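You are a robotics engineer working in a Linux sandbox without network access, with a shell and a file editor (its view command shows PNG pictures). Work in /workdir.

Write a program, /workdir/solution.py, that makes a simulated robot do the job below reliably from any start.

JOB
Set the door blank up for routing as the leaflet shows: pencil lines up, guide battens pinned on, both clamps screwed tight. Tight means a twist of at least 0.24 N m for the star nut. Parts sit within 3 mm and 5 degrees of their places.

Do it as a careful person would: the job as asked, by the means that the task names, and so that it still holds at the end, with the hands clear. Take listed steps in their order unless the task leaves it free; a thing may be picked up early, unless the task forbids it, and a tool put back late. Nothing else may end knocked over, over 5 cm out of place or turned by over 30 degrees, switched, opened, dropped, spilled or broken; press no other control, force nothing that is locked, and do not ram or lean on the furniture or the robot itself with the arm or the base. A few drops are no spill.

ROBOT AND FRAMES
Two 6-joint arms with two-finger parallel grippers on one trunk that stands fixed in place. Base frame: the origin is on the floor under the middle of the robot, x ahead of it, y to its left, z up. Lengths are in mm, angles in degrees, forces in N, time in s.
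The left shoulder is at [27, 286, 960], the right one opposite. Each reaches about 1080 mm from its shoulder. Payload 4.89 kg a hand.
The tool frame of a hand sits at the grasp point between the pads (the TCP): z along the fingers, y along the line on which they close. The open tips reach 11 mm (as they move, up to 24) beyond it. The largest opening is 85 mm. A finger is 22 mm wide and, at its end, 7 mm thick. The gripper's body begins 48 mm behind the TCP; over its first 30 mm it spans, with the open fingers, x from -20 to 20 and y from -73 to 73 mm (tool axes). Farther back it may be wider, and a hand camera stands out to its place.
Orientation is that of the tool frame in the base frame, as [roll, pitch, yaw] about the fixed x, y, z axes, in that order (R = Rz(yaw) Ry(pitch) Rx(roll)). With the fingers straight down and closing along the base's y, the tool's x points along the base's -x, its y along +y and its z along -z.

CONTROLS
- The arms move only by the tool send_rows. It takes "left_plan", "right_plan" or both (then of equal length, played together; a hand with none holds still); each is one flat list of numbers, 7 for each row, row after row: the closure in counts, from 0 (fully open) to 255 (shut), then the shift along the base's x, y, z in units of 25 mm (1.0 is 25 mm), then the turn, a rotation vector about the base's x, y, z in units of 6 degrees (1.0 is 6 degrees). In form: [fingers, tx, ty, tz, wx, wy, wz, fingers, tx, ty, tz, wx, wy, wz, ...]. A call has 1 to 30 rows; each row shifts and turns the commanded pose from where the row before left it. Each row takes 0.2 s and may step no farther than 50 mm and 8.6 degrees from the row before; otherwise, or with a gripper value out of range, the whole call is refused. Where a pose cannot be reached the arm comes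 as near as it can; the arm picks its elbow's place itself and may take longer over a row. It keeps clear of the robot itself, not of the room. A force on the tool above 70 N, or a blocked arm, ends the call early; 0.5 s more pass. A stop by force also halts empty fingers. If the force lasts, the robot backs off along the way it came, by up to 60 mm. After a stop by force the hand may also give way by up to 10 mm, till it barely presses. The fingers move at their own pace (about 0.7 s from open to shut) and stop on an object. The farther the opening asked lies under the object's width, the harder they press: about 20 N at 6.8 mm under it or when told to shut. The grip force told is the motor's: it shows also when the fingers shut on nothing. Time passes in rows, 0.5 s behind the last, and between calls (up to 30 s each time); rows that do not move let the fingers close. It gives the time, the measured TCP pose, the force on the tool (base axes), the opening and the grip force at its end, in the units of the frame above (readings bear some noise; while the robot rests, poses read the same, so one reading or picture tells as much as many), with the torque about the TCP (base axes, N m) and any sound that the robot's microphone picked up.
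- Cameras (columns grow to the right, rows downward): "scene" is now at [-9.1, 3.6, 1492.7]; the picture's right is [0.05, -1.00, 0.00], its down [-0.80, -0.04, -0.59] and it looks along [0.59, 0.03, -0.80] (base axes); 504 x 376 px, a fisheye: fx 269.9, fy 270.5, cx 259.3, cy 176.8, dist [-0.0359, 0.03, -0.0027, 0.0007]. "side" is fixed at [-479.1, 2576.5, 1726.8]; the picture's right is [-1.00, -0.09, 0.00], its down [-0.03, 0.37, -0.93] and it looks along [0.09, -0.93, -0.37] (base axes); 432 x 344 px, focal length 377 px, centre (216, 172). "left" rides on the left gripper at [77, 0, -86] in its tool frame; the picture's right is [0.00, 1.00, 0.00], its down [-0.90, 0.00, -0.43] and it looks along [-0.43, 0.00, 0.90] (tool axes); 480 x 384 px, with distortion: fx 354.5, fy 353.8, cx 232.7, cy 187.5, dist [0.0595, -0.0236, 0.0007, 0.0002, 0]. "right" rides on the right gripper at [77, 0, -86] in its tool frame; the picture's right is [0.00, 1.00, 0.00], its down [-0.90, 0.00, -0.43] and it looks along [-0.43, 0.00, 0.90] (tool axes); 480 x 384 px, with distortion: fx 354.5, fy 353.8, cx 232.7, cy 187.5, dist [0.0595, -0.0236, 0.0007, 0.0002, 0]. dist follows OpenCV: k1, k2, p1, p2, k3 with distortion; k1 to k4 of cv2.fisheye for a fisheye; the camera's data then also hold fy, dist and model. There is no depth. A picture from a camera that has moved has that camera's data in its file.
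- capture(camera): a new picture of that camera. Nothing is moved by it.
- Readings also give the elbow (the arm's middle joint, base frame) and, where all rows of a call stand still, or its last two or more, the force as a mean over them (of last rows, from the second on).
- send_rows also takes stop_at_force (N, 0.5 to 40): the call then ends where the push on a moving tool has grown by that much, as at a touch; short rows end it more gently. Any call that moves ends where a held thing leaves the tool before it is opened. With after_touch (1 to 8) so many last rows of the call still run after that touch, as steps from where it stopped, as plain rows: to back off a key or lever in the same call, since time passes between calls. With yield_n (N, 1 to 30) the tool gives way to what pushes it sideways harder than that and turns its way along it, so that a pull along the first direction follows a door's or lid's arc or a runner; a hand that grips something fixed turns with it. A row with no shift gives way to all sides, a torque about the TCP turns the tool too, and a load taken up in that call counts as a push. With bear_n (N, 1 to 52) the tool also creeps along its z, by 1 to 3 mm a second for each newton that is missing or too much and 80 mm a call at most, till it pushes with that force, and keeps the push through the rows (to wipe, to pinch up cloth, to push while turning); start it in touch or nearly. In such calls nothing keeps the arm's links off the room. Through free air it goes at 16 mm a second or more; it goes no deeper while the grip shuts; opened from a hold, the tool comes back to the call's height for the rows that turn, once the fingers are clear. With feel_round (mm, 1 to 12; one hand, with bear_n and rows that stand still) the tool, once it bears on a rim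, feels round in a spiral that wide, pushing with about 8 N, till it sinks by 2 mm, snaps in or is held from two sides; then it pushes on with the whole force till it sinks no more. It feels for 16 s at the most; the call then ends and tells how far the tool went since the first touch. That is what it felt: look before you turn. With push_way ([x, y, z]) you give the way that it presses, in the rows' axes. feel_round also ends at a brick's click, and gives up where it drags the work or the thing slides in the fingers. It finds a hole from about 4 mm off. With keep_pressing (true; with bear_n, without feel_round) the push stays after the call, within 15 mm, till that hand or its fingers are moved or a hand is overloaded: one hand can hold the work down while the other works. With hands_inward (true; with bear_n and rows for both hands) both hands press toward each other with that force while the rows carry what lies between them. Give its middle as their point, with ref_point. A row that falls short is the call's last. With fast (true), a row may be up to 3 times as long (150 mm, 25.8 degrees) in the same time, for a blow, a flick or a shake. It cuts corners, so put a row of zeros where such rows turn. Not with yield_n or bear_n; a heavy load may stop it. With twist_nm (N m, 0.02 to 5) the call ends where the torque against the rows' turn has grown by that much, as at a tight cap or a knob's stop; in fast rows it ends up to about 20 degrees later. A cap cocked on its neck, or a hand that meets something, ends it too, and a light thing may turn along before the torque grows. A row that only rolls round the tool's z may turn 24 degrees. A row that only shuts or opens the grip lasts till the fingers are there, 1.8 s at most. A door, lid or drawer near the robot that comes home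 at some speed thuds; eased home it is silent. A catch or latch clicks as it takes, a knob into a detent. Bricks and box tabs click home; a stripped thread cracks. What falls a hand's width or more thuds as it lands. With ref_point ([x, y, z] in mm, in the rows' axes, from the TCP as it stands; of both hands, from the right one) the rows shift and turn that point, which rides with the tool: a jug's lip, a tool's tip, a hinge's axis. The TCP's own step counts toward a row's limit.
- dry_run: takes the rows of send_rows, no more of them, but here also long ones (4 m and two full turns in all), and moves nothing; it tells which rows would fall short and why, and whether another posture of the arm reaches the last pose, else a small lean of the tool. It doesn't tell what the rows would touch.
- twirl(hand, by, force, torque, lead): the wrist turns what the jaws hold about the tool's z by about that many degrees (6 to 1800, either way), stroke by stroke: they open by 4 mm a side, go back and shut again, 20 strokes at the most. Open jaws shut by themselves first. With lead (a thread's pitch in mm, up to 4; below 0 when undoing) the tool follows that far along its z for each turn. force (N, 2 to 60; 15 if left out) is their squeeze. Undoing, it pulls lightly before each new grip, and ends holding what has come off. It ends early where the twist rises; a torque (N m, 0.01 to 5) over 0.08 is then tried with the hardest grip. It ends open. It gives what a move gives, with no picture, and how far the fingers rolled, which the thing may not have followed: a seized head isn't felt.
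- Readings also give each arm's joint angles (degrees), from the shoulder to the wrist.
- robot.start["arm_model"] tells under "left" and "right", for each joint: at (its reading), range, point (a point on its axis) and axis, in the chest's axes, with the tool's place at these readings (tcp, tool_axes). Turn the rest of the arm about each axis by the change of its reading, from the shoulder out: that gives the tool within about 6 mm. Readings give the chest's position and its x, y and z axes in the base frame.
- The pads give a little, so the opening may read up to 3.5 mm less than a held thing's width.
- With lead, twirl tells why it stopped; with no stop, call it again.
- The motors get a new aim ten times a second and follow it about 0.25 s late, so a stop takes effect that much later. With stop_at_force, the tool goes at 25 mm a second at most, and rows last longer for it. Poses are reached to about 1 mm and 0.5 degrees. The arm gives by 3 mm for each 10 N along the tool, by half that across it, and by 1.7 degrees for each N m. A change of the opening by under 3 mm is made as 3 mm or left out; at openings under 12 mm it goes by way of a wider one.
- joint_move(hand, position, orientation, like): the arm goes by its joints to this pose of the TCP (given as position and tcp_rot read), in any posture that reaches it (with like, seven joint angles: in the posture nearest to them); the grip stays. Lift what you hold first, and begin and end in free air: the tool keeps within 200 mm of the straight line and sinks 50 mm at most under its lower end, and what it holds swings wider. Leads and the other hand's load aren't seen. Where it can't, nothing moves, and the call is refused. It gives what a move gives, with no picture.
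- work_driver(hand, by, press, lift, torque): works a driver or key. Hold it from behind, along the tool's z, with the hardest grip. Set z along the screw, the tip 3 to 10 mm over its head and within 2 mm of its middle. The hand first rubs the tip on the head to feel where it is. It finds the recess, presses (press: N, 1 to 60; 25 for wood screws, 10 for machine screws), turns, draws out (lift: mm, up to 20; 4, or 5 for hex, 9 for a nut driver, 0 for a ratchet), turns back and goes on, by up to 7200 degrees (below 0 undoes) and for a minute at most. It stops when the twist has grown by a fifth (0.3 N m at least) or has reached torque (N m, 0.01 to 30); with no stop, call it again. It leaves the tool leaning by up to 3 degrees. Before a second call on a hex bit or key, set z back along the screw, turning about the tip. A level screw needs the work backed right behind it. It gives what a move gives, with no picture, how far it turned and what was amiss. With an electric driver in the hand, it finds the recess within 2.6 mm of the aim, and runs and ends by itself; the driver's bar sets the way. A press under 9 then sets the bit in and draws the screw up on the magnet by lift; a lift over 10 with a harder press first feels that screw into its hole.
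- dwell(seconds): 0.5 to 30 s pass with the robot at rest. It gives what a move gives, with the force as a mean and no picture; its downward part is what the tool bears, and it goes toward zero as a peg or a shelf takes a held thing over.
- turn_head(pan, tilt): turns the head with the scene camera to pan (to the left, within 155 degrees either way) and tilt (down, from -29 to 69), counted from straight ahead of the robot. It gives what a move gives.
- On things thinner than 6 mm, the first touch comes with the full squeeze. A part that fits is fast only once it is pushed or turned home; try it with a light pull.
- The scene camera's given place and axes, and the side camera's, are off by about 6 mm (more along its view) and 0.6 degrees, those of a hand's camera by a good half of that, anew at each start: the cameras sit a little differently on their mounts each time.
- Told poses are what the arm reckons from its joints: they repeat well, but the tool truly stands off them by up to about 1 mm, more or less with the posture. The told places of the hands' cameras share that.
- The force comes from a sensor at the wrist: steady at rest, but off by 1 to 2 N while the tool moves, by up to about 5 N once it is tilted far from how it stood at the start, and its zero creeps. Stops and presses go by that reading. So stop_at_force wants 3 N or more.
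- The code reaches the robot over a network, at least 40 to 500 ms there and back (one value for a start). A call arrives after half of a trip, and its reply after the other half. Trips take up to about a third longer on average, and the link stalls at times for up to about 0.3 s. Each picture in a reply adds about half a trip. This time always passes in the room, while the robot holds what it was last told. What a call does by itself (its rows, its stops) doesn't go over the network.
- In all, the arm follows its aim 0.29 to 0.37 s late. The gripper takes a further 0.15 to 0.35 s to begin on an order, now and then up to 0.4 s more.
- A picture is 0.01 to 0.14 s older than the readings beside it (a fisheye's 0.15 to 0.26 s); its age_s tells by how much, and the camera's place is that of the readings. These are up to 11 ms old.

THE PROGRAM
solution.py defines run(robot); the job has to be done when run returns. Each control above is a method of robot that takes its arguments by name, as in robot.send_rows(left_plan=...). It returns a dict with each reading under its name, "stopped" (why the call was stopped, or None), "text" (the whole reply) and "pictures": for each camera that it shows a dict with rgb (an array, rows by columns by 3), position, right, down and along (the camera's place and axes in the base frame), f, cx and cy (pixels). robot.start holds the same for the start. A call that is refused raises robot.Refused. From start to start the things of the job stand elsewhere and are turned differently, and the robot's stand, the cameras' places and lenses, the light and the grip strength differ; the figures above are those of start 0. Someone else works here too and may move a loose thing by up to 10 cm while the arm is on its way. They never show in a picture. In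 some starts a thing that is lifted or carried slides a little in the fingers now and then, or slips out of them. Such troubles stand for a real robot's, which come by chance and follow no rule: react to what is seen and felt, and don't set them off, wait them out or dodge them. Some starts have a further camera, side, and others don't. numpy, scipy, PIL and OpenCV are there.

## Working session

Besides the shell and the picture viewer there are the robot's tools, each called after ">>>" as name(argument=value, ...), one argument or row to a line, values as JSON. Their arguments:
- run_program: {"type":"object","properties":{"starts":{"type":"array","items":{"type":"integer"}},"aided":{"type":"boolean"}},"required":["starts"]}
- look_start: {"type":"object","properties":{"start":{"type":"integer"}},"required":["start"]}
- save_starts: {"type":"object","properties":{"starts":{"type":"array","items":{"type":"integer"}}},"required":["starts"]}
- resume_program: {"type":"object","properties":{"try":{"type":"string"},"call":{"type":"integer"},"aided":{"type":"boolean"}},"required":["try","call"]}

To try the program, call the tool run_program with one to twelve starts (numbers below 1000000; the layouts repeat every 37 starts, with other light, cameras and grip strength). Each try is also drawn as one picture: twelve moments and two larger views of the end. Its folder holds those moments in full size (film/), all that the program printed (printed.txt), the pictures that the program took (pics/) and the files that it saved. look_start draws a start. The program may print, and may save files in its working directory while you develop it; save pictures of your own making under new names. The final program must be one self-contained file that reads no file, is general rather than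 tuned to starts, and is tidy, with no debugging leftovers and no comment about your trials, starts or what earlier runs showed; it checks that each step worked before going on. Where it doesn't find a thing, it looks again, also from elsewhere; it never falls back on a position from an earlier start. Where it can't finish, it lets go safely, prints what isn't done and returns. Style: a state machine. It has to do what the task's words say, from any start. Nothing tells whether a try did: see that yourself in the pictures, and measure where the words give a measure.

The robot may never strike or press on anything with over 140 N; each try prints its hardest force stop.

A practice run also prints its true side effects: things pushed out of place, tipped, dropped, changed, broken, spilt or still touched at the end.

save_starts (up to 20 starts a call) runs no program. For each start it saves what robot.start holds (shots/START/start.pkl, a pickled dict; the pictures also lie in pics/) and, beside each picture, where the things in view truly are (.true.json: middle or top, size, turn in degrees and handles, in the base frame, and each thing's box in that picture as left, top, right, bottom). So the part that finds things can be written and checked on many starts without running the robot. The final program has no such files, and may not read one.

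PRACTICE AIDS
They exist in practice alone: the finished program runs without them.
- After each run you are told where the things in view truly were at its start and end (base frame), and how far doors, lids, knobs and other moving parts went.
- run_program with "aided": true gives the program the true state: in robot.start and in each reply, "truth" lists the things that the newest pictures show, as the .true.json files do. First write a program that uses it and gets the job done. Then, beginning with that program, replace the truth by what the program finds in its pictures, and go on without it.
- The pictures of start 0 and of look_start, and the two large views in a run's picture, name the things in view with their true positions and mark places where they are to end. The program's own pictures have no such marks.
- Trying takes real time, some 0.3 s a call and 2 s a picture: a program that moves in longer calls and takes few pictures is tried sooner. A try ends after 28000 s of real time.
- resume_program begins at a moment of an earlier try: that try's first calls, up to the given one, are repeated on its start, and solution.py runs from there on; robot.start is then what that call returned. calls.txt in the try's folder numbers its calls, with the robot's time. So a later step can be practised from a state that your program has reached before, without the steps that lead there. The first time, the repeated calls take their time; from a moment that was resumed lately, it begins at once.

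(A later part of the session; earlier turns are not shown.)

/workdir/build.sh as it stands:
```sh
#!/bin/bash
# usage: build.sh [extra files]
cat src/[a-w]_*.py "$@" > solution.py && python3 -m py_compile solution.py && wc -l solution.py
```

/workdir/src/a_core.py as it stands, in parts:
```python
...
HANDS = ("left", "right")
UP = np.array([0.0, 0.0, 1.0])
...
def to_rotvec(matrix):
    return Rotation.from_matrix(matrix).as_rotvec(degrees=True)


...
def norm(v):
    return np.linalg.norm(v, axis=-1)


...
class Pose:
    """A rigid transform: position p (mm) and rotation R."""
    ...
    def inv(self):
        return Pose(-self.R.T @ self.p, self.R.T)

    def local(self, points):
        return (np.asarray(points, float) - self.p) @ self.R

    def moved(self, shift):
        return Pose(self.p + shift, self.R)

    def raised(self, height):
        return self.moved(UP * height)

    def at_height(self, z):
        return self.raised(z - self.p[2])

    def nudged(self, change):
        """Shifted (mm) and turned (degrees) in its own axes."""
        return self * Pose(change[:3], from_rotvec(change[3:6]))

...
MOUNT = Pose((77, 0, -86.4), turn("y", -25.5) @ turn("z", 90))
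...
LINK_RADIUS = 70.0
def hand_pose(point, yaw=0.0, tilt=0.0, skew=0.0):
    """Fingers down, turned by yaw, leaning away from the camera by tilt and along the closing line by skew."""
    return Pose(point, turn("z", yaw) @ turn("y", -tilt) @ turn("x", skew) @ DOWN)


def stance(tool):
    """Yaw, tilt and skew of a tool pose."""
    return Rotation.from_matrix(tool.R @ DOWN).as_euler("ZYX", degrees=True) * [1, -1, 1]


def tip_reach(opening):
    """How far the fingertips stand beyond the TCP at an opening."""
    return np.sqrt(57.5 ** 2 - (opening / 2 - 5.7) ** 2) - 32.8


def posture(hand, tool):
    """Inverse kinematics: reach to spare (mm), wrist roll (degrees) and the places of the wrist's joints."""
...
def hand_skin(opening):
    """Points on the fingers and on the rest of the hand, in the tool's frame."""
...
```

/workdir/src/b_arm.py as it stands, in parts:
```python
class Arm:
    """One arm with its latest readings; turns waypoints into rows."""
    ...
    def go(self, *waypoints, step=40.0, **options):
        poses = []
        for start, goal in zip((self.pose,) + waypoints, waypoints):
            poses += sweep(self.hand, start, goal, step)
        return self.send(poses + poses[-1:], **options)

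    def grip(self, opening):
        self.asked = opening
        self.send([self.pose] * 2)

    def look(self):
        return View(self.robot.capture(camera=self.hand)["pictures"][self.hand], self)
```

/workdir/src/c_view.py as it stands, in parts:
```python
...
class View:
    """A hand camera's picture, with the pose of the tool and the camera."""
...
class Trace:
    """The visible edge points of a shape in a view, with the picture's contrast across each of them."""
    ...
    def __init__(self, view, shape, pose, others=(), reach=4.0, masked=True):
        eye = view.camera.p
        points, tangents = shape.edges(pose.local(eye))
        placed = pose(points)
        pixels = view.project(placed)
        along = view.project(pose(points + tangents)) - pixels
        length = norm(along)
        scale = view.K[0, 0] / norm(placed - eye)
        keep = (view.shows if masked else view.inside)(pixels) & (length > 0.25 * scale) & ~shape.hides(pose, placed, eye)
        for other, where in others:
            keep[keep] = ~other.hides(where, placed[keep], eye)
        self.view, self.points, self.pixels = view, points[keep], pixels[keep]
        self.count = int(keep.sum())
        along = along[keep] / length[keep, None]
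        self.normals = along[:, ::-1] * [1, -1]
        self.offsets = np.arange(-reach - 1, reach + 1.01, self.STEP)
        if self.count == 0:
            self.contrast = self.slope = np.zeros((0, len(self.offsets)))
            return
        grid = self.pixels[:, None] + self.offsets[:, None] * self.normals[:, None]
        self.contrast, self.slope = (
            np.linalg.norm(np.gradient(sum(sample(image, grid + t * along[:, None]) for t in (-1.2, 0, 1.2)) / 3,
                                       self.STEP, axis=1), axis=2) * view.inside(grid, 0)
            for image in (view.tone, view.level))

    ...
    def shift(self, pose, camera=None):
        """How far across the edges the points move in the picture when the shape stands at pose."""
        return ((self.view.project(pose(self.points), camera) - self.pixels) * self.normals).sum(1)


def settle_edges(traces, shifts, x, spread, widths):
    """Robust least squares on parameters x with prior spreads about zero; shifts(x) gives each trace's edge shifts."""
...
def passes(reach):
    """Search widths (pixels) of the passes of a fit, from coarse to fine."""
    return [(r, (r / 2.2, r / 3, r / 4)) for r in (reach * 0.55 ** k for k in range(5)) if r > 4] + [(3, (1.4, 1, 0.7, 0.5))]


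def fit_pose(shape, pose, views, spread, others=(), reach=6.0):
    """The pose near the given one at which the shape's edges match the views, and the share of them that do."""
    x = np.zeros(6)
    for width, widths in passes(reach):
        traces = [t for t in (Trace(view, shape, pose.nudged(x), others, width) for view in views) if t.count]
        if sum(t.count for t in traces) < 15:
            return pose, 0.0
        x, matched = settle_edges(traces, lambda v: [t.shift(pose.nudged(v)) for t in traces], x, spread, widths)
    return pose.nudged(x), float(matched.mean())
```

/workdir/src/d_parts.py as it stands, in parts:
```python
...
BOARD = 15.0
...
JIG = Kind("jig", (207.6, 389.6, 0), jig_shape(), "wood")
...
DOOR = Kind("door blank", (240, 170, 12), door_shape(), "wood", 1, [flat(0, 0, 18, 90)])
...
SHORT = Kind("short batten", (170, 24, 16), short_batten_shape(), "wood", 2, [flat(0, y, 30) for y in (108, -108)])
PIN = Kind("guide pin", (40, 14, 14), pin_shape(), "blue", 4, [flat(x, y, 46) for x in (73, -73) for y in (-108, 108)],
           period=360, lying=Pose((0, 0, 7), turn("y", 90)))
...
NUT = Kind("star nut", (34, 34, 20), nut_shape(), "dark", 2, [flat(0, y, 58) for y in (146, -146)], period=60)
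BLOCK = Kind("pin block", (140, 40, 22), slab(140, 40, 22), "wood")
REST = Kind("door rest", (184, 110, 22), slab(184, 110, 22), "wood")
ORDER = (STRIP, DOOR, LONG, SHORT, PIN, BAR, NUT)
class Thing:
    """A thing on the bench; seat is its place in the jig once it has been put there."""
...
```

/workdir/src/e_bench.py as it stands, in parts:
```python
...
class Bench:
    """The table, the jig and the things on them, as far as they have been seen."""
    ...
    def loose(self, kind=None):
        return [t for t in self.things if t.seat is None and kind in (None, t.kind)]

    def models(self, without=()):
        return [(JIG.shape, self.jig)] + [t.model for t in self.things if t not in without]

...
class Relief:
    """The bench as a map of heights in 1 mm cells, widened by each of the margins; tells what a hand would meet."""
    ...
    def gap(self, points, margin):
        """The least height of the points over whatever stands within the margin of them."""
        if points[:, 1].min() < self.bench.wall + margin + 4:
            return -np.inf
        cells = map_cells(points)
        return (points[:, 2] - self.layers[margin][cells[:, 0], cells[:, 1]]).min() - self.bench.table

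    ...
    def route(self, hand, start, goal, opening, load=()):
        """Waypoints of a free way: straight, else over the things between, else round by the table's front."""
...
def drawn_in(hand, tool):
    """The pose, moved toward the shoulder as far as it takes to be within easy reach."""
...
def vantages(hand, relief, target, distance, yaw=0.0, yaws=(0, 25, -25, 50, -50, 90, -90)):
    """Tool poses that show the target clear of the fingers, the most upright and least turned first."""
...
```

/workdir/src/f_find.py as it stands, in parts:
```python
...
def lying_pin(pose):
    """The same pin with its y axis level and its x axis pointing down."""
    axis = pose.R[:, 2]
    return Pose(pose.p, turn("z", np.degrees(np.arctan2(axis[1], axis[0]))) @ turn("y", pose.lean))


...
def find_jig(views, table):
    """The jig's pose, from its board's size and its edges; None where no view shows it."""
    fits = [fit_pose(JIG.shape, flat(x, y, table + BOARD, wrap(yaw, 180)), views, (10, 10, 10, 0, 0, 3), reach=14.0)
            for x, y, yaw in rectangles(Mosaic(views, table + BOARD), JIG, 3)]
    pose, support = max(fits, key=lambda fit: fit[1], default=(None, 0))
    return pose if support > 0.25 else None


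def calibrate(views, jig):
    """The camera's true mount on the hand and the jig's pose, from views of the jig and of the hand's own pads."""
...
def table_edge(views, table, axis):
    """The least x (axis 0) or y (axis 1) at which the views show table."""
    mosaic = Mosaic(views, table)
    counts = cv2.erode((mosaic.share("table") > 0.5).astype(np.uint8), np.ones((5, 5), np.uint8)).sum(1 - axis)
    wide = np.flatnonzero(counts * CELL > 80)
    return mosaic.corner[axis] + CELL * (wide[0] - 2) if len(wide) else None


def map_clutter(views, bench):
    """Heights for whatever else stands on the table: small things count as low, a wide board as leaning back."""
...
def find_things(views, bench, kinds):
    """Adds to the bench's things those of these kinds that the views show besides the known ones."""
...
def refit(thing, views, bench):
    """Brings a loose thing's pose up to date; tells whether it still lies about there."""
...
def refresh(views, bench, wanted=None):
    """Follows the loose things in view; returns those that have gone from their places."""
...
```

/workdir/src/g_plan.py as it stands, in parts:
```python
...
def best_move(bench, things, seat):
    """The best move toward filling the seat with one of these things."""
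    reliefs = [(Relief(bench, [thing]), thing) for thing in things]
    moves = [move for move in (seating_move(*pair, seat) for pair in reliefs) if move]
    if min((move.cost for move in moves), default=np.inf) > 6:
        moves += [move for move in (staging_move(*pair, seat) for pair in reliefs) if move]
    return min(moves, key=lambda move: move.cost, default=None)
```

```bash
cd /workdir && python3 - <<'EOF'
s=open('/workdir/src/c_view.py').read()
a=s.index('def fit_pose')
s=s[:a]+'''def fit_pose(shape, pose, views, spread, others=(), reach=6.0, pivot=None):
    """The pose near the given one at which the shape's edges match the views, and the share of them that do.

    The spread tells how freely it may shift and turn, in its own axes or in those of a pivot. Edges along the
    shape's length and across it count alike, so that a long thing cannot match at a wrong place along itself."""
    pivot = pivot or pose
    x, attached = np.zeros(6), pivot.inv() * pose
    for width, widths in passes(reach):
        traces = [t for t in (Trace(view, shape, pivot.nudged(x) * attached, others, width) for view in views) if t.count]
        if sum(t.count for t in traces) < 15:
            return pose, 0.0
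        x, matched = settle_edges(traces, lambda v: [t.shift(pivot.nudged(v) * attached) for t in traces], x, spread, widths)
    lengthwise = np.concatenate([t.lengthwise for t in traces])
    shares = [matched[group].mean() for group in (lengthwise, ~lengthwise) if group.sum() >= 8]
    return pivot.nudged(x) * attached, float(np.mean(shares))
'''
s=s.replace('''        self.count = int(keep.sum())
''','''        self.count, self.lengthwise = int(keep.sum()), np.abs(tangents[keep, 0]) > 0.9999
''')
open('/workdir/src/c_view.py','w').write(s)
EOF
cat > src/h_job.py <<'EOF'


# ---------------------------------------------------------------- the job

USUAL_TABLE_HEIGHT = 740.0
PARKED = {"left": hand_pose((480, 420, 1120)), "right": hand_pose((500, -300, 1120))}
SURVEY = {"right": ((700, -440), (930, -440), (930, -150), (700, -150)),
          "left": ((700, 440), (930, 440), (930, 150), (700, 150))}
IN_HAND = (3.0, 0.4, 2.0, 0.6, 3.0, 0.7)
RETRY_OFFSETS = ((0, 0), (0, 0), (0.6, 0), (0, 0.6), (-0.6, 0), (0, -0.6))


class Stuck(Exception):
    """The job cannot go on."""


class Job:
    """A state machine: each state is a method that returns the next one."""

    def __init__(self, robot):
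        self.robot = robot
        self.arms = {hand: Arm(robot, hand) for hand in HANDS}
        self.arm = None
        fore = posture("right", self.arms["right"].pose)[2][:, 1].min()
        self.bench = Bench(USUAL_TABLE_HEIGHT, fore - LINK_RADIUS - 1)
        self.jigs = {}
        self.move = self.held = None
        self.setbacks = 0

    def run(self):
        state = self.find_wall
        while state:
            note(state.__name__)
            state = state()

    # -------- moving and looking

    def use(self, hand):
        """Makes this the working arm, after parking the other."""
        for other in self.arms.values():
            if other.hand != hand and norm(other.pose.p - PARKED[other.hand].p) > 20:
                self.arm = other
                self.travel(PARKED[other.hand])
        self.arm = self.arms[hand]
        if hand in self.jigs:
            self.bench.jig = self.jigs[hand]

    def travel(self, goal, opening=None):
        """Takes the working hand, with what it holds, to the goal by a free way; tells whether there was one."""
        arm, carrying = self.arm, self.held is not None
        relief = Relief(self.bench, [self.move.thing] if carrying else ())
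        load = [self.held(self.move.thing.kind.skin)] if carrying else ()
        way = relief.route(arm.hand, arm.pose, goal, max(arm.opening, opening or 0), load)
        if way is None:
            note("no way", arm.pose, goal)
            return False
        arm.asked = opening or arm.asked
        if not arm.go(*way, step=32.0 if carrying else 48.0):
            raise Stuck("the %s arm was stopped on its way: %s" % (arm.hand, arm.reply["stopped"]))
        return True

    def withdraw(self):
        """Raises the empty hand until it could open wide."""
        arm, relief = self.arm, Relief(self.bench)
        way = [arm.pose]
        while len(way) < 8 and (len(way) < 3 or relief.gap(way[-1](np.vstack(hand_skin(85))), 8) < 12):
            way.append(way[-1].raised(20))
        arm.go(way[2], drawn_in(arm.hand, way[-1]))

    def look_at(self, target, distance, **choice):
        """A view of the target by the working hand, or None where it finds no place to look from."""
        for tool in itertools.islice(vantages(self.arm.hand, Relief(self.bench), np.array(target, float), distance, **choice), 6):
            if self.travel(tool, 85.0):
                return self.arm.look()
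        return None

    def scan(self, hand):
        self.use(hand)
        views = [self.look_at((x, y, self.bench.table), 400.0) for x, y in SURVEY[hand]]
        return [view for view in views if view]

    def setback(self, what):
        note("SETBACK", what)
        self.setbacks += 1
        if self.setbacks > 25:
            raise Stuck(what)

    # -------- getting to know the bench

    def find_wall(self):
        """The table's right edge tells how far the right arm may go."""
        self.use("right")
        view = self.look_at((780, -520, self.bench.table), 480.0)
        edge = view and table_edge([view], self.bench.table, 1)
        if edge:
            self.bench.wall = min(self.bench.wall, edge - 10)
        return self.survey

    def survey(self):
        bench = self.bench
        views = self.scan("right") + self.scan("left")
        jig = find_jig(views, bench.table)
        if jig is None:
            raise Stuck("the jig was not found")
        bench.jig = jig
        for hand, side in (("left", 1), ("right", -1)):
            self.use(hand)
            middle = jig((-20, side * 50, 15))
            close = [self.look_at(middle, 300.0, yaw=side * yaw, yaws=(0, 10, -10)) for yaw in (70, 0, -75)]
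            own = [v for v in views + close if v and v.hand == hand]
            self.arm.mount, self.jigs[hand], support = calibrate(own, jig)
            note(hand, self.arm.mount.p - MOUNT.p, self.jigs[hand], support)
            if support < 0.7:
                raise Stuck("the jig's edges don't match in the %s hand's pictures" % hand)
        bench.jig = self.jigs["right"]
        bench.table = np.mean([jig.p[2] for jig in self.jigs.values()]) - BOARD
        bench.wall, bench.front = table_edge(views, bench.table, 1) - 15, table_edge(views, bench.table, 0)
        self.take_stock(views)
        return self.choose

    def take_stock(self, views):
        find_things(views, self.bench, FLAT_KINDS)
        map_clutter(views, self.bench)
        find_things(views, self.bench, (PIN,))
        map_clutter(views, self.bench)
        note(self.bench.table, self.bench.wall, self.bench.front, len(self.bench.things))

    def search(self):
        """Looks over the whole table again for a thing that is missing."""
        self.setback("a %s is missing" % self.next_seat()[0].name)
        views = self.scan("right") + self.scan("left")
        refresh(views, self.bench)
        self.take_stock(views)
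        return self.choose

    # -------- one part after the other

    def next_seat(self):
        filled = [thing.seat for thing in self.bench.things]
        return next(((kind, seat) for kind in ORDER for seat in kind.seats if seat not in filled), (None, None))

    def choose(self):
        kind, seat = self.next_seat()
        if kind is None:
            return self.finish
        if not self.bench.loose(kind):
            return self.search
        self.move = best_move(self.bench, self.bench.loose(kind), seat)
        if self.move is None:
            raise Stuck("no grip was found for the " + kind.name)
        note(self.move.hand, self.move.thing, stance(self.move.tool), "cost %.1f" % self.move.cost, self.move.seat)
        return self.approach

    def approach(self):
        """Looks at the thing from above, and once more from just over the grip, as it may have been moved."""
        move, bench = self.move, self.bench
        thing, seat = move.thing, self.next_seat()[1]
        self.use(move.hand)
        distance = 170.0 + 0.55 * thing.kind.size[0]
        wide = self.look_at(thing.pose.p, distance, yaw=stance(move.tool)[0] * 0.6)
        if wide and thing in refresh([wide], bench, thing):
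            self.setback("the %s was not where it had been seen" % thing.kind.name)
            return self.choose
        move = self.move = best_move(bench, [thing], seat)
        if move is None or move.hand != self.arm.hand:
            self.setback("the grip had to be chosen anew")
            return self.choose
        if not self.travel(move.tool.raised(HOVER), move.opening):
            raise Stuck("no way to the " + thing.kind.name)
        before = move.tool
        if not refit(thing, [self.arm.look()], bench) or norm(move.tool.p - before.p) > 3:
            self.setback("the %s has moved" % thing.kind.name)
            self.withdraw()
            return self.choose
        note(thing, move.tool.p - before.p, stance(move.tool), move.opening)
        return self.grasp

    def holding(self):
        return abs(self.arm.opening - self.move.grip.width) < 3.5

    def grasp(self):
        move, arm = self.move, self.arm
        arm.go(move.tool.raised(24))
        if arm.go(move.tool, step=8.0, stop_at_force=5.0) or arm.pose.p[2] < move.tool.p[2] + 1.0:
            self.held = arm.pose.inv() * move.tool * move.grip.pose.inv()
            note("at", off(arm.pose, move.tool))
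            arm.grip(max(0.0, move.grip.width - 10))
            note("width", arm.opening, arm.force)
            if self.holding():
                self.held = Pose(self.held.p * [1, 0, 1] + [0, move.grip.pose.inv().p[1], 0], move.grip.pose.inv().R)
                arm.go(arm.pose.raised(HOVER - 12), step=12.0)
                if move.thing.kind is DOOR and not self.bench.loose(REST):
                    self.bench.things.append(Thing(REST, move.thing.pose.at_height(self.bench.table)))
                return self.carry
        self.setback("the grip on the %s missed" % move.thing.kind.name)
        return self.let_go

    def let_go(self):
        self.held = None
        self.arm.grip(self.move.opening)
        self.withdraw()
        return self.choose

    def lost(self):
        self.setback("the %s slipped out" % self.move.thing.kind.name)
        self.bench.things.remove(self.move.thing)
        return self.let_go

    def feel_load(self, view):
        """Measures how the thing sits between the pads; tells whether it was recognised."""
        pivot = view.tool * Pose((0, 0, 16))
        pose, support = fit_pose(self.move.thing.kind.shape, view.tool * self.held, [view], IN_HAND, reach=12.0, pivot=pivot)
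        note("in hand", off(pose, view.tool * self.held), "%.2f" % support)
        if support > 0.5:
            self.held = view.tool.inv() * pose
        return support > 0.5

    def over_seat(self, inward, height, offset=(0, 0)):
        """The tool's pose that has the held part at a point of its way into the seat."""
        move = self.move
        toward = -np.sign(move.seat.p) * ((0, 1, 0) if move.thing.kind is SHORT else (1, 0, 0))
        return self.bench.jig * move.target.moved(inward * toward + (*offset, height)) * self.held.inv()

    def carry(self):
        move = self.move
        if not self.holding():
            return self.lost
        if move.seat is None:
            return self.lay_down
        self.feel_load(self.arm.look())
        inward, height = WAYS_IN[move.thing.kind][0]
        if not self.travel(self.over_seat(inward, height + 4)):
            raise Stuck("no way to the seat of the " + move.thing.kind.name)
        return self.seat if self.holding() else self.lost

    def lay_down(self):
        move, arm = self.move, self.arm
        goal = move.target * move.grip.pose
        if not self.travel(goal.raised(20)):
            raise Stuck("no way to lay the %s down" % move.thing.kind.name)
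        if not self.holding():
            return self.lost
        arm.go(goal.raised(0.3), step=6.0, stop_at_force=4.0)
        move.thing.pose = lying_pin(move.target) if move.thing.kind is PIN else move.target
        return self.let_go

    def seat(self):
        move, arm, bench = self.move, self.arm, self.bench
        kind, way = move.thing.kind, WAYS_IN[move.thing.kind]
        for offset in RETRY_OFFSETS:
            view = arm.look()
            self.feel_load(view)
            others = bench.models([move.thing])[1:] + [(kind.shape, view.tool * self.held)]
            jig, support = fit_pose(JIG.shape, self.jigs[arm.hand], [view], (0.4, 0.4, 0.3, 0, 0, 0.1), others, 4.0)
            note("jig", off(jig, self.jigs[arm.hand]), "%.2f" % support)
            bench.jig = jig if support > 0.6 else self.jigs[arm.hand]
            for inward, height in ((way[0][0], way[0][1] - 3),) + way[1:]:
                goal = self.over_seat(inward, height, offset)
                went = arm.go(goal, step=6.0, stop_at_force=4.0)
                note("   ", height, went, off(arm.pose, goal), arm.force, arm.reply[arm.hand + "_torque"])
                if not went:
                    break
            if not self.holding():
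                return self.lost
            view = arm.look()
            self.feel_load(view)
            miss = (bench.jig * move.target.raised(way[-1][1])).local(view.tool(self.held(kind.skin))) - kind.skin
            note("miss", miss.min(0), miss.max(0))
            if miss[:, 2].max() < 2.0 or kind is NUT:
                return self.release
            self.setback("the %s caught on its way in" % kind.name)
            arm.go(self.over_seat(0, way[0][1] + 2, offset), step=12.0)
        raise Stuck("the %s would not go into its seat" % kind.name)

    def release(self):
        move, arm = self.move, self.arm
        move.thing.pose, move.thing.seat = self.bench.jig * move.target, move.seat
        self.held = None
        if move.thing.kind is NUT:
            return self.screw
        arm.grip(move.release)
        if move.thing.kind is PIN:
            return self.push_home
        self.withdraw()
        return self.check

    def push_home(self):
        move, arm = self.move, self.arm
        arm.go(arm.pose.raised(22), step=10.0)
        arm.look()
        arm.grip(0.0)
        turned = Pose((0, 0, 0), arm.pose.R)
        corner = turned((11, 0, tip_reach(0)))
        top = move.thing.pose((0, 0, 14))
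        arm.go(turned.moved(top - corner + 14 * UP))
        went = arm.go(turned.moved(top - corner - 4 * UP), step=2.0, stop_at_force=10.0)
        note("pushed", went, arm.pose((11, 0, tip_reach(0))) - top, arm.force)
        self.withdraw()
        return self.check

    def screw(self):
        arm = self.arm
        for _ in range(4):
            arm.reply = self.robot.twirl(hand=arm.hand, by=1800, force=15, torque=0.35, lead=1.25)
            note(arm.reply["text"])
            if "twist" in arm.reply["text"]:
                break
        arm.asked = arm.opening
        self.withdraw()
        return self.check

    def check(self):
        thing, bench = self.move.thing, self.bench
        view = self.look_at(thing.pose.p, 190.0 + 0.5 * thing.kind.size[0], yaw=stance(self.arm.pose)[0] * 0.5)
        jig, _ = fit_pose(JIG.shape, self.jigs[self.arm.hand], [view], (0.6, 0.6, 0.4, 0, 0, 0.1), bench.models()[1:], 4.0)
        pose, support = fit_pose(thing.kind.shape, jig * self.move.target, [view], (2, 2, 2, 1, 1, 1), bench.models([thing]))
        note("CHECK", thing.kind.name, off(pose, jig * self.move.target), "%.2f" % support)
        return self.choose

    def finish(self):
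        self.use("left")
        self.use("right")
        return None


def run(robot):
    job = Job(robot)
    try:
        job.run()
    except Stuck as why:
        print("Not done:", why)
EOF
cat > src/x_exp.py <<'EOF'


import pickle,time,traceback
SHOTS=[]; CALLS=[0]; LOG=[]
np.set_printoptions(precision=2,suppress=True,linewidth=170)
def _dev_look(self,tag=''):
    r=self.robot.capture(camera=self.hand); p=dict(r['pictures'][self.hand]); v=View(p,self)
    p.update(tag=tag or STATE[0],cam=self.hand,tcp=(self.pose.p,self.pose.R),opening=self.opening,truth=r.get('truth'),mount=(self.mount.p,self.mount.R),job=snapshot(JOB[0])); del p['rgb']
    SHOTS.append(p); v.index=len(SHOTS)-1; v.truth=r.get('truth'); note('#%d'%v.index)
    return v
Arm.look=_dev_look
STATE=['']; JOB=[None]; SNAPS={}
KINDS={k.name:k for k in ORDER+(BLOCK,REST)}
pk=lambda p: None if p is None else (p.p,p.R)
def snapshot(j):
    b=j.bench
    return dict(table=b.table,wall=b.wall,front=b.front,jig=pk(b.jig),jigs={h:pk(p) for h,p in j.jigs.items()},mounts={h:pk(a.mount) for h,a in j.arms.items()},held=pk(j.held),
      things=[(t.kind.name,pk(t.pose),None if t.seat is None else t.kind.seats.index(t.seat)) for t in b.things],kind=j.move and j.move.thing.kind.name)
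def restore(j,d,maps):
    b=j.bench; b.table,b.wall,b.front,b.jig=d['table'],d['wall'],d['front'],Pose(*d['jig']); j.jigs={h:Pose(*p) for h,p in d['jigs'].items()}
    for h,a in j.arms.items(): a.mount=Pose(*d['mounts'][h])
    b.things=[]
    for n,p,s in d['things']:
        t=Thing(KINDS[n],Pose(*p)); t.seat=None if s is None else t.kind.seats[s]; b.things.append(t)
    b.clutter,b.backdrop=maps[0].astype(np.float32),maps[1]
def note(*a):
    if len(a)==1 and hasattr(Job,str(a[0])):
        STATE[0]=a[0]
        if a[0]=='choose': SNAPS[CALLS[0]]=snapshot(JOB[0])
        LOG.append('\n[%s@%d]'%(a[0],CALLS[0]) if a[0]=='choose' else '[%s]'%a[0]); return
    LOG.append(' '.join('%.2f'%x if isinstance(x,float) else str(x) for x in a)+';')
def off(a,b): return '%s%s'%((a.p-b.p).round(1),to_rotvec(a.R@b.R.T).round(2))
class Counted:
    def __init__(s,r): s._r=r
    def __getattr__(s,n):
        f=getattr(s._r,n)
        if n in('start','Refused'): return f
        def g(**k): CALLS[0]+=1; return f(**k)
        return g
_init=Job.__init__
def _dev_init(self,robot): _init(self,robot); JOB[0]=self
Job.__init__=_dev_init
_run=run
def run(robot):
    t0=time.time()
    try: _run(Counted(robot))
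    except Exception: print(traceback.format_exc()[-900:])
    finally:
        b=JOB[0].bench; import zlib
        pickle.dump(SHOTS,open('shots.pkl','wb')); open('snaps.pkl','wb').write(zlib.compress(pickle.dumps((SNAPS,(b.clutter.astype(np.int16),b.backdrop)))))
        import re
        text=re.sub(r'\[ +','[',re.sub(r' +',' ',' '.join(LOG))); open('log.txt','w').write(text)
        print('seated',sum(t.seat is not None for t in b.things),'calls',CALLS[0],'real %.0f'%(time.time()-t0),[l[8:] for l in LOG if l.startswith('SETBACK')][:8])
EOF
./build.sh src/x_exp.py
```

```text
1511 solution.py
```

>>> run_program(
  starts=[0],
  aided=true,
)

```text
start 0: the program ran to its end; ended at 447 s after 267 calls; force stops 0; side effects: none; picture: runs/007_start0/film.png
truly, at the start (base frame, mm): door blank middle [858.0, 323.0, 768.0], turned -5.0 degrees; guide pin middle [765.0, 483.0, 747.0], turned -157.0 degrees; guide pin middle [627.0, 273.0, 747.0], turned 13.0 degrees; guide pin middle [620.0, 96.0, 747.0], turned 32.0 degrees; guide pin middle [627.0, 343.0, 747.0], turned -170.0 degrees; backing strip middle [694.0, 86.0, 749.0], turned -84.0 degrees; long guide batten middle [910.0, -269.0, 748.0], turned -5.0 degrees; short guide batten middle [936.0, -402.0, 748.0], turned -90.0 degrees; clamp bar middle [992.0, -496.0, 746.0], turned 104.0 degrees; backing strip middle [675.0, -249.0, 749.0], turned -87.0 degrees; long guide batten middle [846.0, -336.0, 748.0], turned -6.0 degrees; short guide batten middle [863.0, -536.0, 748.0], turned -163.0 degrees; clamp bar middle [671.0, -565.0, 746.0], turned -178.0 degrees; star nut middle [626.0, -415.0, 750.0], turned -157.0 degrees; star nut middle [734.0, -429.0, 750.0], turned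 -133.0 degrees; guide pin block middle [670.0, 315.0, 751.0], turned -90.0 degrees
truly, at the end (base frame, mm): door blank middle [840.0, -40.0, 779.0], turned -90.0 degrees; guide pin middle [620.0, 96.0, 747.0], turned 32.0 degrees; backing strip middle [783.0, -40.0, 764.0], turned -90.0 degrees; long guide batten middle [768.0, -41.0, 793.0], turned 90.0 degrees; short guide batten middle [840.0, 69.0, 793.0], turned -90.0 degrees; clamp bar middle [992.0, -496.0, 746.0], turned 104.0 degrees; backing strip middle [897.0, -39.0, 764.0], turned -90.0 degrees; long guide batten middle [913.0, -40.0, 793.0], turned 90.0 degrees; short guide batten middle [863.0, -536.0, 748.0], turned -163.0 degrees; star nut middle [626.0, -415.0, 750.0], turned -157.0 degrees; star nut middle [734.0, -429.0, 750.0], turned -133.0 degrees; guide pin block middle [670.0, 315.0, 751.0], turned -90.0 degrees
Not done: no way to the short batten
seated 6 calls 267 real 608 ['the backing strip caught on its way in;', 'the backing strip caught on its way in;', 'the backing strip caught on its way in;', 'the long batten slipped out;', 'a long batten is missing;', 'the long batten caught on its way in;', 'the long batten caught on its way in;', 'the short batten caught on its way in;']
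```

```bash
cd /workdir && cat runs/007_start0/log.txt | cut -c1-1900
```

```text
[find_wall] #0; [survey] #1; #2; #3; #4; #5; #6; #7; #8; #9; #10; #11; left [-2.15 -2.23 2.34] (840.1, -39.6, 755.7; yaw 0.02, lean 0.00) 0.92; #12; #13; #14; right [1.8 2.09 -3.03] (840.1, -40.3, 755.1; yaw -0.04, lean 0.00) 0.93; 740.40 -659.00 596.00 16; 
[choose@33] right backing strip at (675.2, -248.9, 740.0; yaw 92.68, lean 0.00) [92.68 -0. 0. ] cost 0.5 (57.0, 0.0, 0.0; yaw 90.00, lean 0.00); [approach] #15; #16; backing strip at (675.3, -249.1, 739.6; yaw 92.65, lean 0.00) [0.18 0.03 -0.16] [92.65 -0. 0. ] 74.00; [grasp] at [-0.2 -0.6 -0.2][0. -0. -0.25]; width 55.90 [1.1 -1. 0.7]; [carry] #17; in hand [-0. -0. -0.2][-0. 0.16 0.25] 1.00; [seat] #18; in hand [-0. 0. 0.1][0.15 -0.14 0.05] 0.99; jig [0. 0. 0.][0. 0. 0.] 0.00; 45 True [0.1 0.3 0.5][0.16 0.12 -0.26] [0.2 -0.6 -1.4] [0.07, 0.05, 0.02]; 14 True [-0. -0. -0.3][0.06 0.12 0.24] [0.1 -0.7 -0.7] [0.08, 0.02, 0.02]; 13 True [0.2 -0.2 0.6][-0.25 -0.18 -0.06] [-0.5 -0.7 -1.5] [0.08, -0.08, 0.01]; 0 False [-0.2 1. 8.7][-0.15 -0.08 0.04] [-1.2 -1. 1.1] [0.13, 0.01, 0.01]; #19; in hand [0. 0. -0.2][0.08 -0.01 -0.04] 1.00; miss [0.92 0.16 8.25] [0.94 0.21 8.61]; SETBACK the backing strip caught on its way in; #20; in hand [-0. 0. 0.3][0.19 -0.07 0.04] 0.98; jig [0. 0. 0.][0. 0. 0.] 0.00; 45 True [-0.1 -0.3 -0. ][0.03 0.24 0.04] [0.5 0.2 -1.2] [-0.05, 0.07, 0.02]; 14 True [-0.1 -0.4 -0.1][0.03 0.24 0.04] [1.1 0. 0. ] [-0.01, 0.15, 0.03]; 13 True [0. 0.3 -0.2][0.02 -0.16 0.04] [0.1 -0.7 -0.6] [0.08, 0.02, 0.01]; 0 False [-0.2 0.1 8.9][0.12 -0.26 0.14] [-1. -0.3 0.5] [-0.11, 0.12, -0.07]; #21; in hand [0. -0. -0.3][-0.15 0.02 -0.06] 1.00; miss [0.09 -0.04 8.39] [0.15 0.21 8.89]; SETBACK the backing strip caught on its way in; #22; in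 hand [-0. -0. 0.2][0.04 -0.09 0.03] 0.99; jig [0. 0. 0.][0. 0. 0.] 0.00; 45 True [0. -0.4 0.1][-0.18 0.17 0. ] [0.2 -0.6 -0.7] [0.08, 0.01, 0.0]; 14 True [-0.3 0.5 0. ][0.32 -0.34 0.01] [0. -0.2 -1.2] [0.01, 0.02, 0.01]; 13 True [0. -0.2 -0.1][-0.18 0.17 0. ] [0.5 -0.4 -1. ] [0.03, 0.08, 0.01]; 0 False [-0.4 0. 8.3][-0.18 0.27 0.3 ] [-1.3 -0.9 -1.2] [0.01, 0.12, 0.18]; #23; in hand [0. -0.1 -0.5][-1.28 0.03 -0.08] 1.00; miss [-0.36 -0.69 
[choose@74] right backing strip at (693.9, 86.3, 740.2; yaw 96.40, lean 0.00) [96.4 -0. 0. ] cost 4.4 None; [approach] #27; #28; backing strip at (694.1, 85.8, 739.4; yaw 96.28, lean 0.00) [0.21 -0. -0.02] [96.28 -0. 0. ] 74.00; [grasp] at [-0.1 -0.7 0.1][0.3 0.03 -0.38]; width 55.90 [1.5 -0.4 1. ]; [carry] [lay_down] [let_go] 
[choose@86] left backing strip at (666.1, -80.3, 740.4; yaw 90.00, lean 0.00) [-90. -0. 0.] cost 0.2 (-57.0, 0.0, 0.0; yaw 90.00, lean 0.00); [approach] #29; #30; backing strip at (666.5, -79.4, 740.2; yaw 90.41, lean 0.00) [-0.3 0.07 -0.18] [-89.59 -0. 0. ] 74.00; [grasp] at [-0.1 -0.3 -0.4][-0.1 -0. -0.01]; width 55.90 [0.6 -0.4 -0.7]; [carry] #31; in hand [0. -0.3 -0.3][-0.3 0.07 0.07] 1.00; [seat] #32; in hand [-0.6 0.2 0.8][0.35 1.27 0.05] 0.95; jig [0. 0. -0.][0. 0. -0.03] 1.00; 45 True [0.8 -0.6 0.1][0.05 0.24 0.03] [0.3 -0.3 -1.7] [0.05, 0.06, -0.02]; 14 True [-0.2 0.2 -0.2][0.05 -0.16 0.03] [0.1 -0.4 -1.5] [0.05, 0.02, 0.0]; 13 True [-0.5 0.3 -0.1][0.05 -0.16 0.03] [0.5 0.1 -2.1] [-0.02, 0.07, 0.0]; 0 True [0.4 0.3 0.5][0.25 0.34 -0.07] [0.3 0. -0.5] [0.14, 0.06, -0.01]; #33; in hand [0.4 -0.2 -1. ][-0.19 -0.66 -0.08] 0.97; miss [-0.19 0.39 -0.72] [-0.07 0.92 -0.17]; [release] [check] #34; CHECK backing strip [0.3 0.1 -0.9][-0.03 0.37 -0.06] 1.00; 
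[choose@107] left door blank at (858.3, 323.2, 762.7; yaw 175.08, lean 0.00) [85.08 -0. 0. ] cost 0.2 (0.0, 0.0, 18.0; yaw 90.00, lean 0.00); [approach] #35; #36; door blank at (858.3, 323.2, 762.3; yaw 175.14, lean 0.00) [-0.41 0.13 -0.25] [85.14 -0. 0. ] 42.50; [grasp] at [0.1 0.1 0.6][-0.09 0.11 -0.04]; width 26.90 [-1. 0.6 0.5]; [carry] #37; in hand [-0. -0. 0.3][-0.15 -0.19 0.04] 1.00; [seat] #38; in hand [-0.1 0. 0. ][-0.06 0.09 -0.09] 0.97; jig [0. 0. 0.][0. 0. 0.] 0.00; 26 True [0. -0.1 0. ][-0.16 0.23 -0.18] [-0.3 0.3 -3.2] [-0.03, -0.03, 0.01]; 0 True [0.3 -0.3 0.7][0.24 -0.17 -0.08] [0. 0.1 -2.7] [-0.05, 0.02, 0.01]; #39; in hand [0. -0. -0.][0.02 -0.03 0.05] 1.00; miss [0.12 0.31 -0.22] [0.35 0.6 1.6 ]; [release] [check] #40; CHECK door blank [0.5 -0.2 -0. ][-0.06 -0.02 -0.1 ] 1.00; 
[choose@126] right long batten at (845.4, -335.9, 739.9; yaw 173.79, lean 0.00) [-6.21 8. 0. ] cost 0.8 (73.0, 0.0, 30.0; yaw 90.00, lean 0.00); [approach] #41; #42; long batten at (845.3, -335.8, 739.8; yaw 173.81, lean 0.00) [-0.08 0.07 0.01] [-6.19 8. 0. ] 42.00; [grasp] at [0.7 -0. 0.4][-0.3 0.03 -0.05]; width 24.00 [0.5 -0.6 -0.4]; [carry] #43; in hand [0.2 0.2 0.1][0.17 -0.07 0.17] 0.94; [seat] #44; in hand [0.2 -0.4 -2.4][-2.25 -0.01 -0.1 ] 0.91; jig [0.2 -0. 0.1][0. 0. -0.05] 0.97; 14 True [-0.1 0.1 -0.3][-0.4 -0.03 -0.36] [0.6 0.1 -0.1] [-0.05, 0.09, 0.05]; 2 True [-0.2 -0.3 0.4][-0. -0.03 0.14] [0.4 -0.4 -0.6] [0.04, 0.05, 0.04]; 1 True [0.3 0.1 -0.6][0.1 0.07 0.06] [-0.1 -0.7 -0.6] [0.08, 0.08, -0.01]; 0 True [0.3 0.1 0.6][0.1 0.07 0.06] [-0.5 -0.6 -0.5] [0.05, 0.11, 0.04]; #45; in hand [-0.1 0.4 0.2][0.42 0.38 0.01] 0.95; miss [0.31 -0.81 -0.27] [0.49 -0.34 1.9 ]; [release] [check] #46; CHECK long batten [0.7 0.2 -1.3][0.52 0.16 0.05] 0.96; 
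[choose@147] right long batten at (909.6, -269.5, 739.7; yaw 175.05, lean 0.00) [-4.95 -0. 0. ] cost 3.5 None; [approach] #47; #48; long batten at (909.6, -269.8, 739.4; yaw 175.01, lean 0.00) [-0.11 -0.68 -0.18] [-4.99 -0. 0. ] 42.00; [grasp] at [-0. -0.4 0. ][-0.09 0.11 0.39]; width 24.00 [0.9 -0.2 0.9]; [carry] [lay_down] [let_go] 
[choose@160] left long batten at (666.1, -80.3, 740.4; yaw 90.00, lean 0.00) [-90. -0. 0.] cost 0.6 (-73.0, 0.0, 30.0; yaw 90.00, lean 0.00); [approach] #49; #50; long batten at (666.2, -79.6, 740.0; yaw 89.93, lean 0.00) [0.1 0.31 -0.29] [-90.07 -0. 0. ] 42.00; [grasp] at [0.5 -0.1 0.2][0. 0.1 -0.13]; width 24.00 [-0.2 -0.1 0.1]; [carry] [lost] SETBACK the long batten slipped out; [let_go] 
[choose@171] [search] SETBACK a long batten is missing; #51; #52; #53; #54; #55; #56; #57; #58; 740.40 -659.00 596.00 16; 
[choose@189] left long batten at (666.3, -80.1, 739.8; yaw 90.23, lean 0.00) [-89.77 -0. 0. ] cost 0.6 (-73.0, 0.0, 30.0; yaw 90.00, lean 0.00); [approach] #59; #60; long batten at (666.3, -79.6, 739.8; yaw 90.22, lean 0.00) [0.12 -0. -0.21] [-89.78 -0. 0. ] 42.00; [grasp] at [0.3 -0.2 0.3][-0.2 -0.2 -0.02]; width 24.00 [-1.1 0. 0.4]; [carry] #61; in hand [-0.1 0.1 0.4][-0.24 -0.01 -0.05] 0.92; [seat] #62; in hand [0.2 0.2 -1.5][1.21 0.02 0.08] 0.90; jig [0.1 -0.1 -0.1][0. 0. -0.] 1.00; 14 True [-0. 0.3 -0.3][0.17 0.11 0.21] [0.6 -0.4 -1.7] [0.06, 0.06, -0.02]; 2 True [-0. -0.5 0.3][-0.23 0.11 -0.19] [-0.1 1.2 -0.4] [-0.18, -0.04, -0.01]; 1 True [0.3 -0.4 -0.1][0.27 0.11 -0.19] [0.2 0.1 -0.7] [0.04, 0.03, -0.03]; 0 True [-0.3 0. 0.4][0.17 -0.09 0.11] [0.8 0. 0.3] [0.06, 0.07, -0.04]; #63; in hand [-0.1 -0.1 1.5][-1.48 -0.42 -0.18] 0.92; miss [-0.43 -0.96 -1.01] [-0. -0.53 4.46]; SETBACK the long batten caught on its way in; #64; in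 hand [0.1 -0.1 -0.7][0.67 0.25 0.09] 0.87; jig [-0. -0.2 -0. ][0. 0. -0.06] 1.00; 14 True [-0.5 0.3 -0.6][0.36 -0.16 0.08] [0. 0. -1.3] [0.0, 0.0, -0.01]; 2 True [0.6 0.6 -0. ][-0.14 -0.16 0.08] [0.3 -0.1 -1.4] [0.02, 0.03, -0.01]; 1 True [-0. -0.4 0.4][-0.14 0.34 0.08] [1.4 -0.1 -0.5] [0.06, 0.04, -0.04]; 0 True [-0.5 -0.3 -0.1][-0.14 -0.26 0.08] [0. 0.1 -1.2] [-0.01, -0.01, 0.0]; #65; in hand [-0. 0. 0.9][-0.83 -0.35 -0.05] 0.89; miss [0.06 -1.01 -1.27] [0.35 -0.8 2.94]; SETBACK the long batten caught on its way in; #66; in hand [0.1 0.1 -0.9][0.88 0.3 0.09] 0.89; jig [0.3 -0.2 -0. ][0. 0. -0.07] 1.00; 14 True [-0.2 0.1 -0.8][0.2 0.29 -0.27] [0.2 -0.1 -0.6] [0.05, 0.02, 0.0]; 2 True [-0.3 0.4 0.8][-0.2 -0.31 -0.27] [0. 0. -1.1] [-0.01, 0.0, -0.01]; 1 True [-0.2 -0.1 -0.2][0.2 0.09 0.13] [0.4 0.5 -0.7] [-0.04, 0.05, 0.0]; 0 True [0.5 -0.1 -0.2][0.1 0.09 0.13] [0.4 0.3 -0.7] [-0.03, 0.03, -0.01]; #67; in hand [-0.1 0.1 0.6][-0.58 -0.06 -0.0
[choose@223] right short batten at (936.3, -402.2, 739.7; yaw -0.04, lean 0.00) [-0.04 -0. 0. ] cost 0.5 (0.0, 108.0, 30.0; yaw 0.00, lean 0.00); [approach] #69; #70; short batten at (936.2, -402.1, 739.4; yaw 0.01, lean 0.00) [-0.13 -0.1 -0.13] [0.01 -0. 0. ] 42.00; [grasp] at [0.7 0.3 -0.5][0. 0. 0.29]; width 24.00 [1.2 -0.4 0.4]; [carry] #71; in hand [-0. -0.2 -0.5][0. 0.15 -0.35] 0.98; [seat] #72; in hand [-0.3 -0.1 -0. ][-0.02 0.47 0.01] 0.98; jig [-0.5 0.1 -0.1][0. 0. -0.11] 0.98; 11 True [0.2 -0.2 0.4][-0.12 0.21 0.11] [1. -1. 0.7] [0.14, 0.16, 0.01]; 6 True [0. 0.5 1.6][-0.02 -0.19 -0.39] [0. -1.2 3.4] [0.2, 0.09, 0.02]; 5.50 True [-0.3 0.4 0.9][0.18 0.01 0.01] [0.6 1.2 4.4] [0.13, 0.19, -0.03]; 0 False [-0.1 0.1 4.9][-0.02 -0.19 0.01] [0.1 -0.3 1.4] [0.07, 0.06, 0.0]; #73; in hand [0.2 0.2 -0.9][0.05 2.82 0.15] 1.00; miss [0.16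 0.01 0.27] [1.13 0.55 7.96]; SETBACK the short batten caught on its way in; #74; in hand [-0.7 -0.1 -0.8][-0.05 1.25 -0.04] 0.98; jig [-0.5 -0.3 -0.1][0. 0. -0.1] 0.94; 11 True [-0.1 -0.4 -0.2][-0.3 -0.11 0.19] [0.5 -0.5 0.8] [0.07, 0.1, 0.01]; 6 True [-0.1 -0.1 1.4][0.2 -0.01 -0.37] [0.1 -0.8 2.8] [0.09, 0.09, 0.03]; 5.50 True [-0.1 0.7 0.8][0.3 0.19 0.14] [-0.6 0.9 4.7] [0.13, 0.09, -0.03]; 0 False [-0.1 0.3 4.8][-0. -0.01 0.01] [-0.6 -0.6 0.5] [0.09, -0.18, 0.04]; #75; in hand [-2.9 0.2 0.5][-0. 2.83 0.28] 0.64; miss [-3.19 0.13 0.98] [-2.05 1.04 9.55]; SETBACK the short batten caught on its way in; #76; in hand [0.4 0.1 0.3][0.04 -0.57 0.03] 0.64; jig [-0.2 0.1 -0.4][0. 0. -0.07] 0.93; 11 True [-0.4 0.1 0.6][-0.26 -0.35 -0.24] [-0.2 -2.5 1.5] [0.16, -0.07, -0.08]; 6 True [-0.2 -0.5 0.1][0.14 -0.15 0.01] [-0.3 -2.4 3.1] [0.01, -0.13, -0.13]; 5.50 True [0.4 1. -0.4][0.24 0.15 0.22] [1. -1.2 0.2] [0.07, 0.16, -0.01]; 0 False [0.4 0.5 3.5][-0.26 -0.15 0.26] [1.2 -1.4 0.9] [0.11, 0.13, 0.03]; #77; in hand [2.7 -0.3 -0. ][0.15 -2.54 -0.2
[choose@265] right short batten at (862.5, -536.6, 740.3; yaw 107.02, lean 0.00) [-72.98 8. -0. ] cost 0.8 (0.0, -108.0, 30.0; yaw 0.00, lean 0.00); [approach] #81; no way (895.5, -500.5, 895.3; yaw -134.00, lean 160.10) (853.2, -505.7, 809.3; yaw 107.03, lean 172.00);
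```

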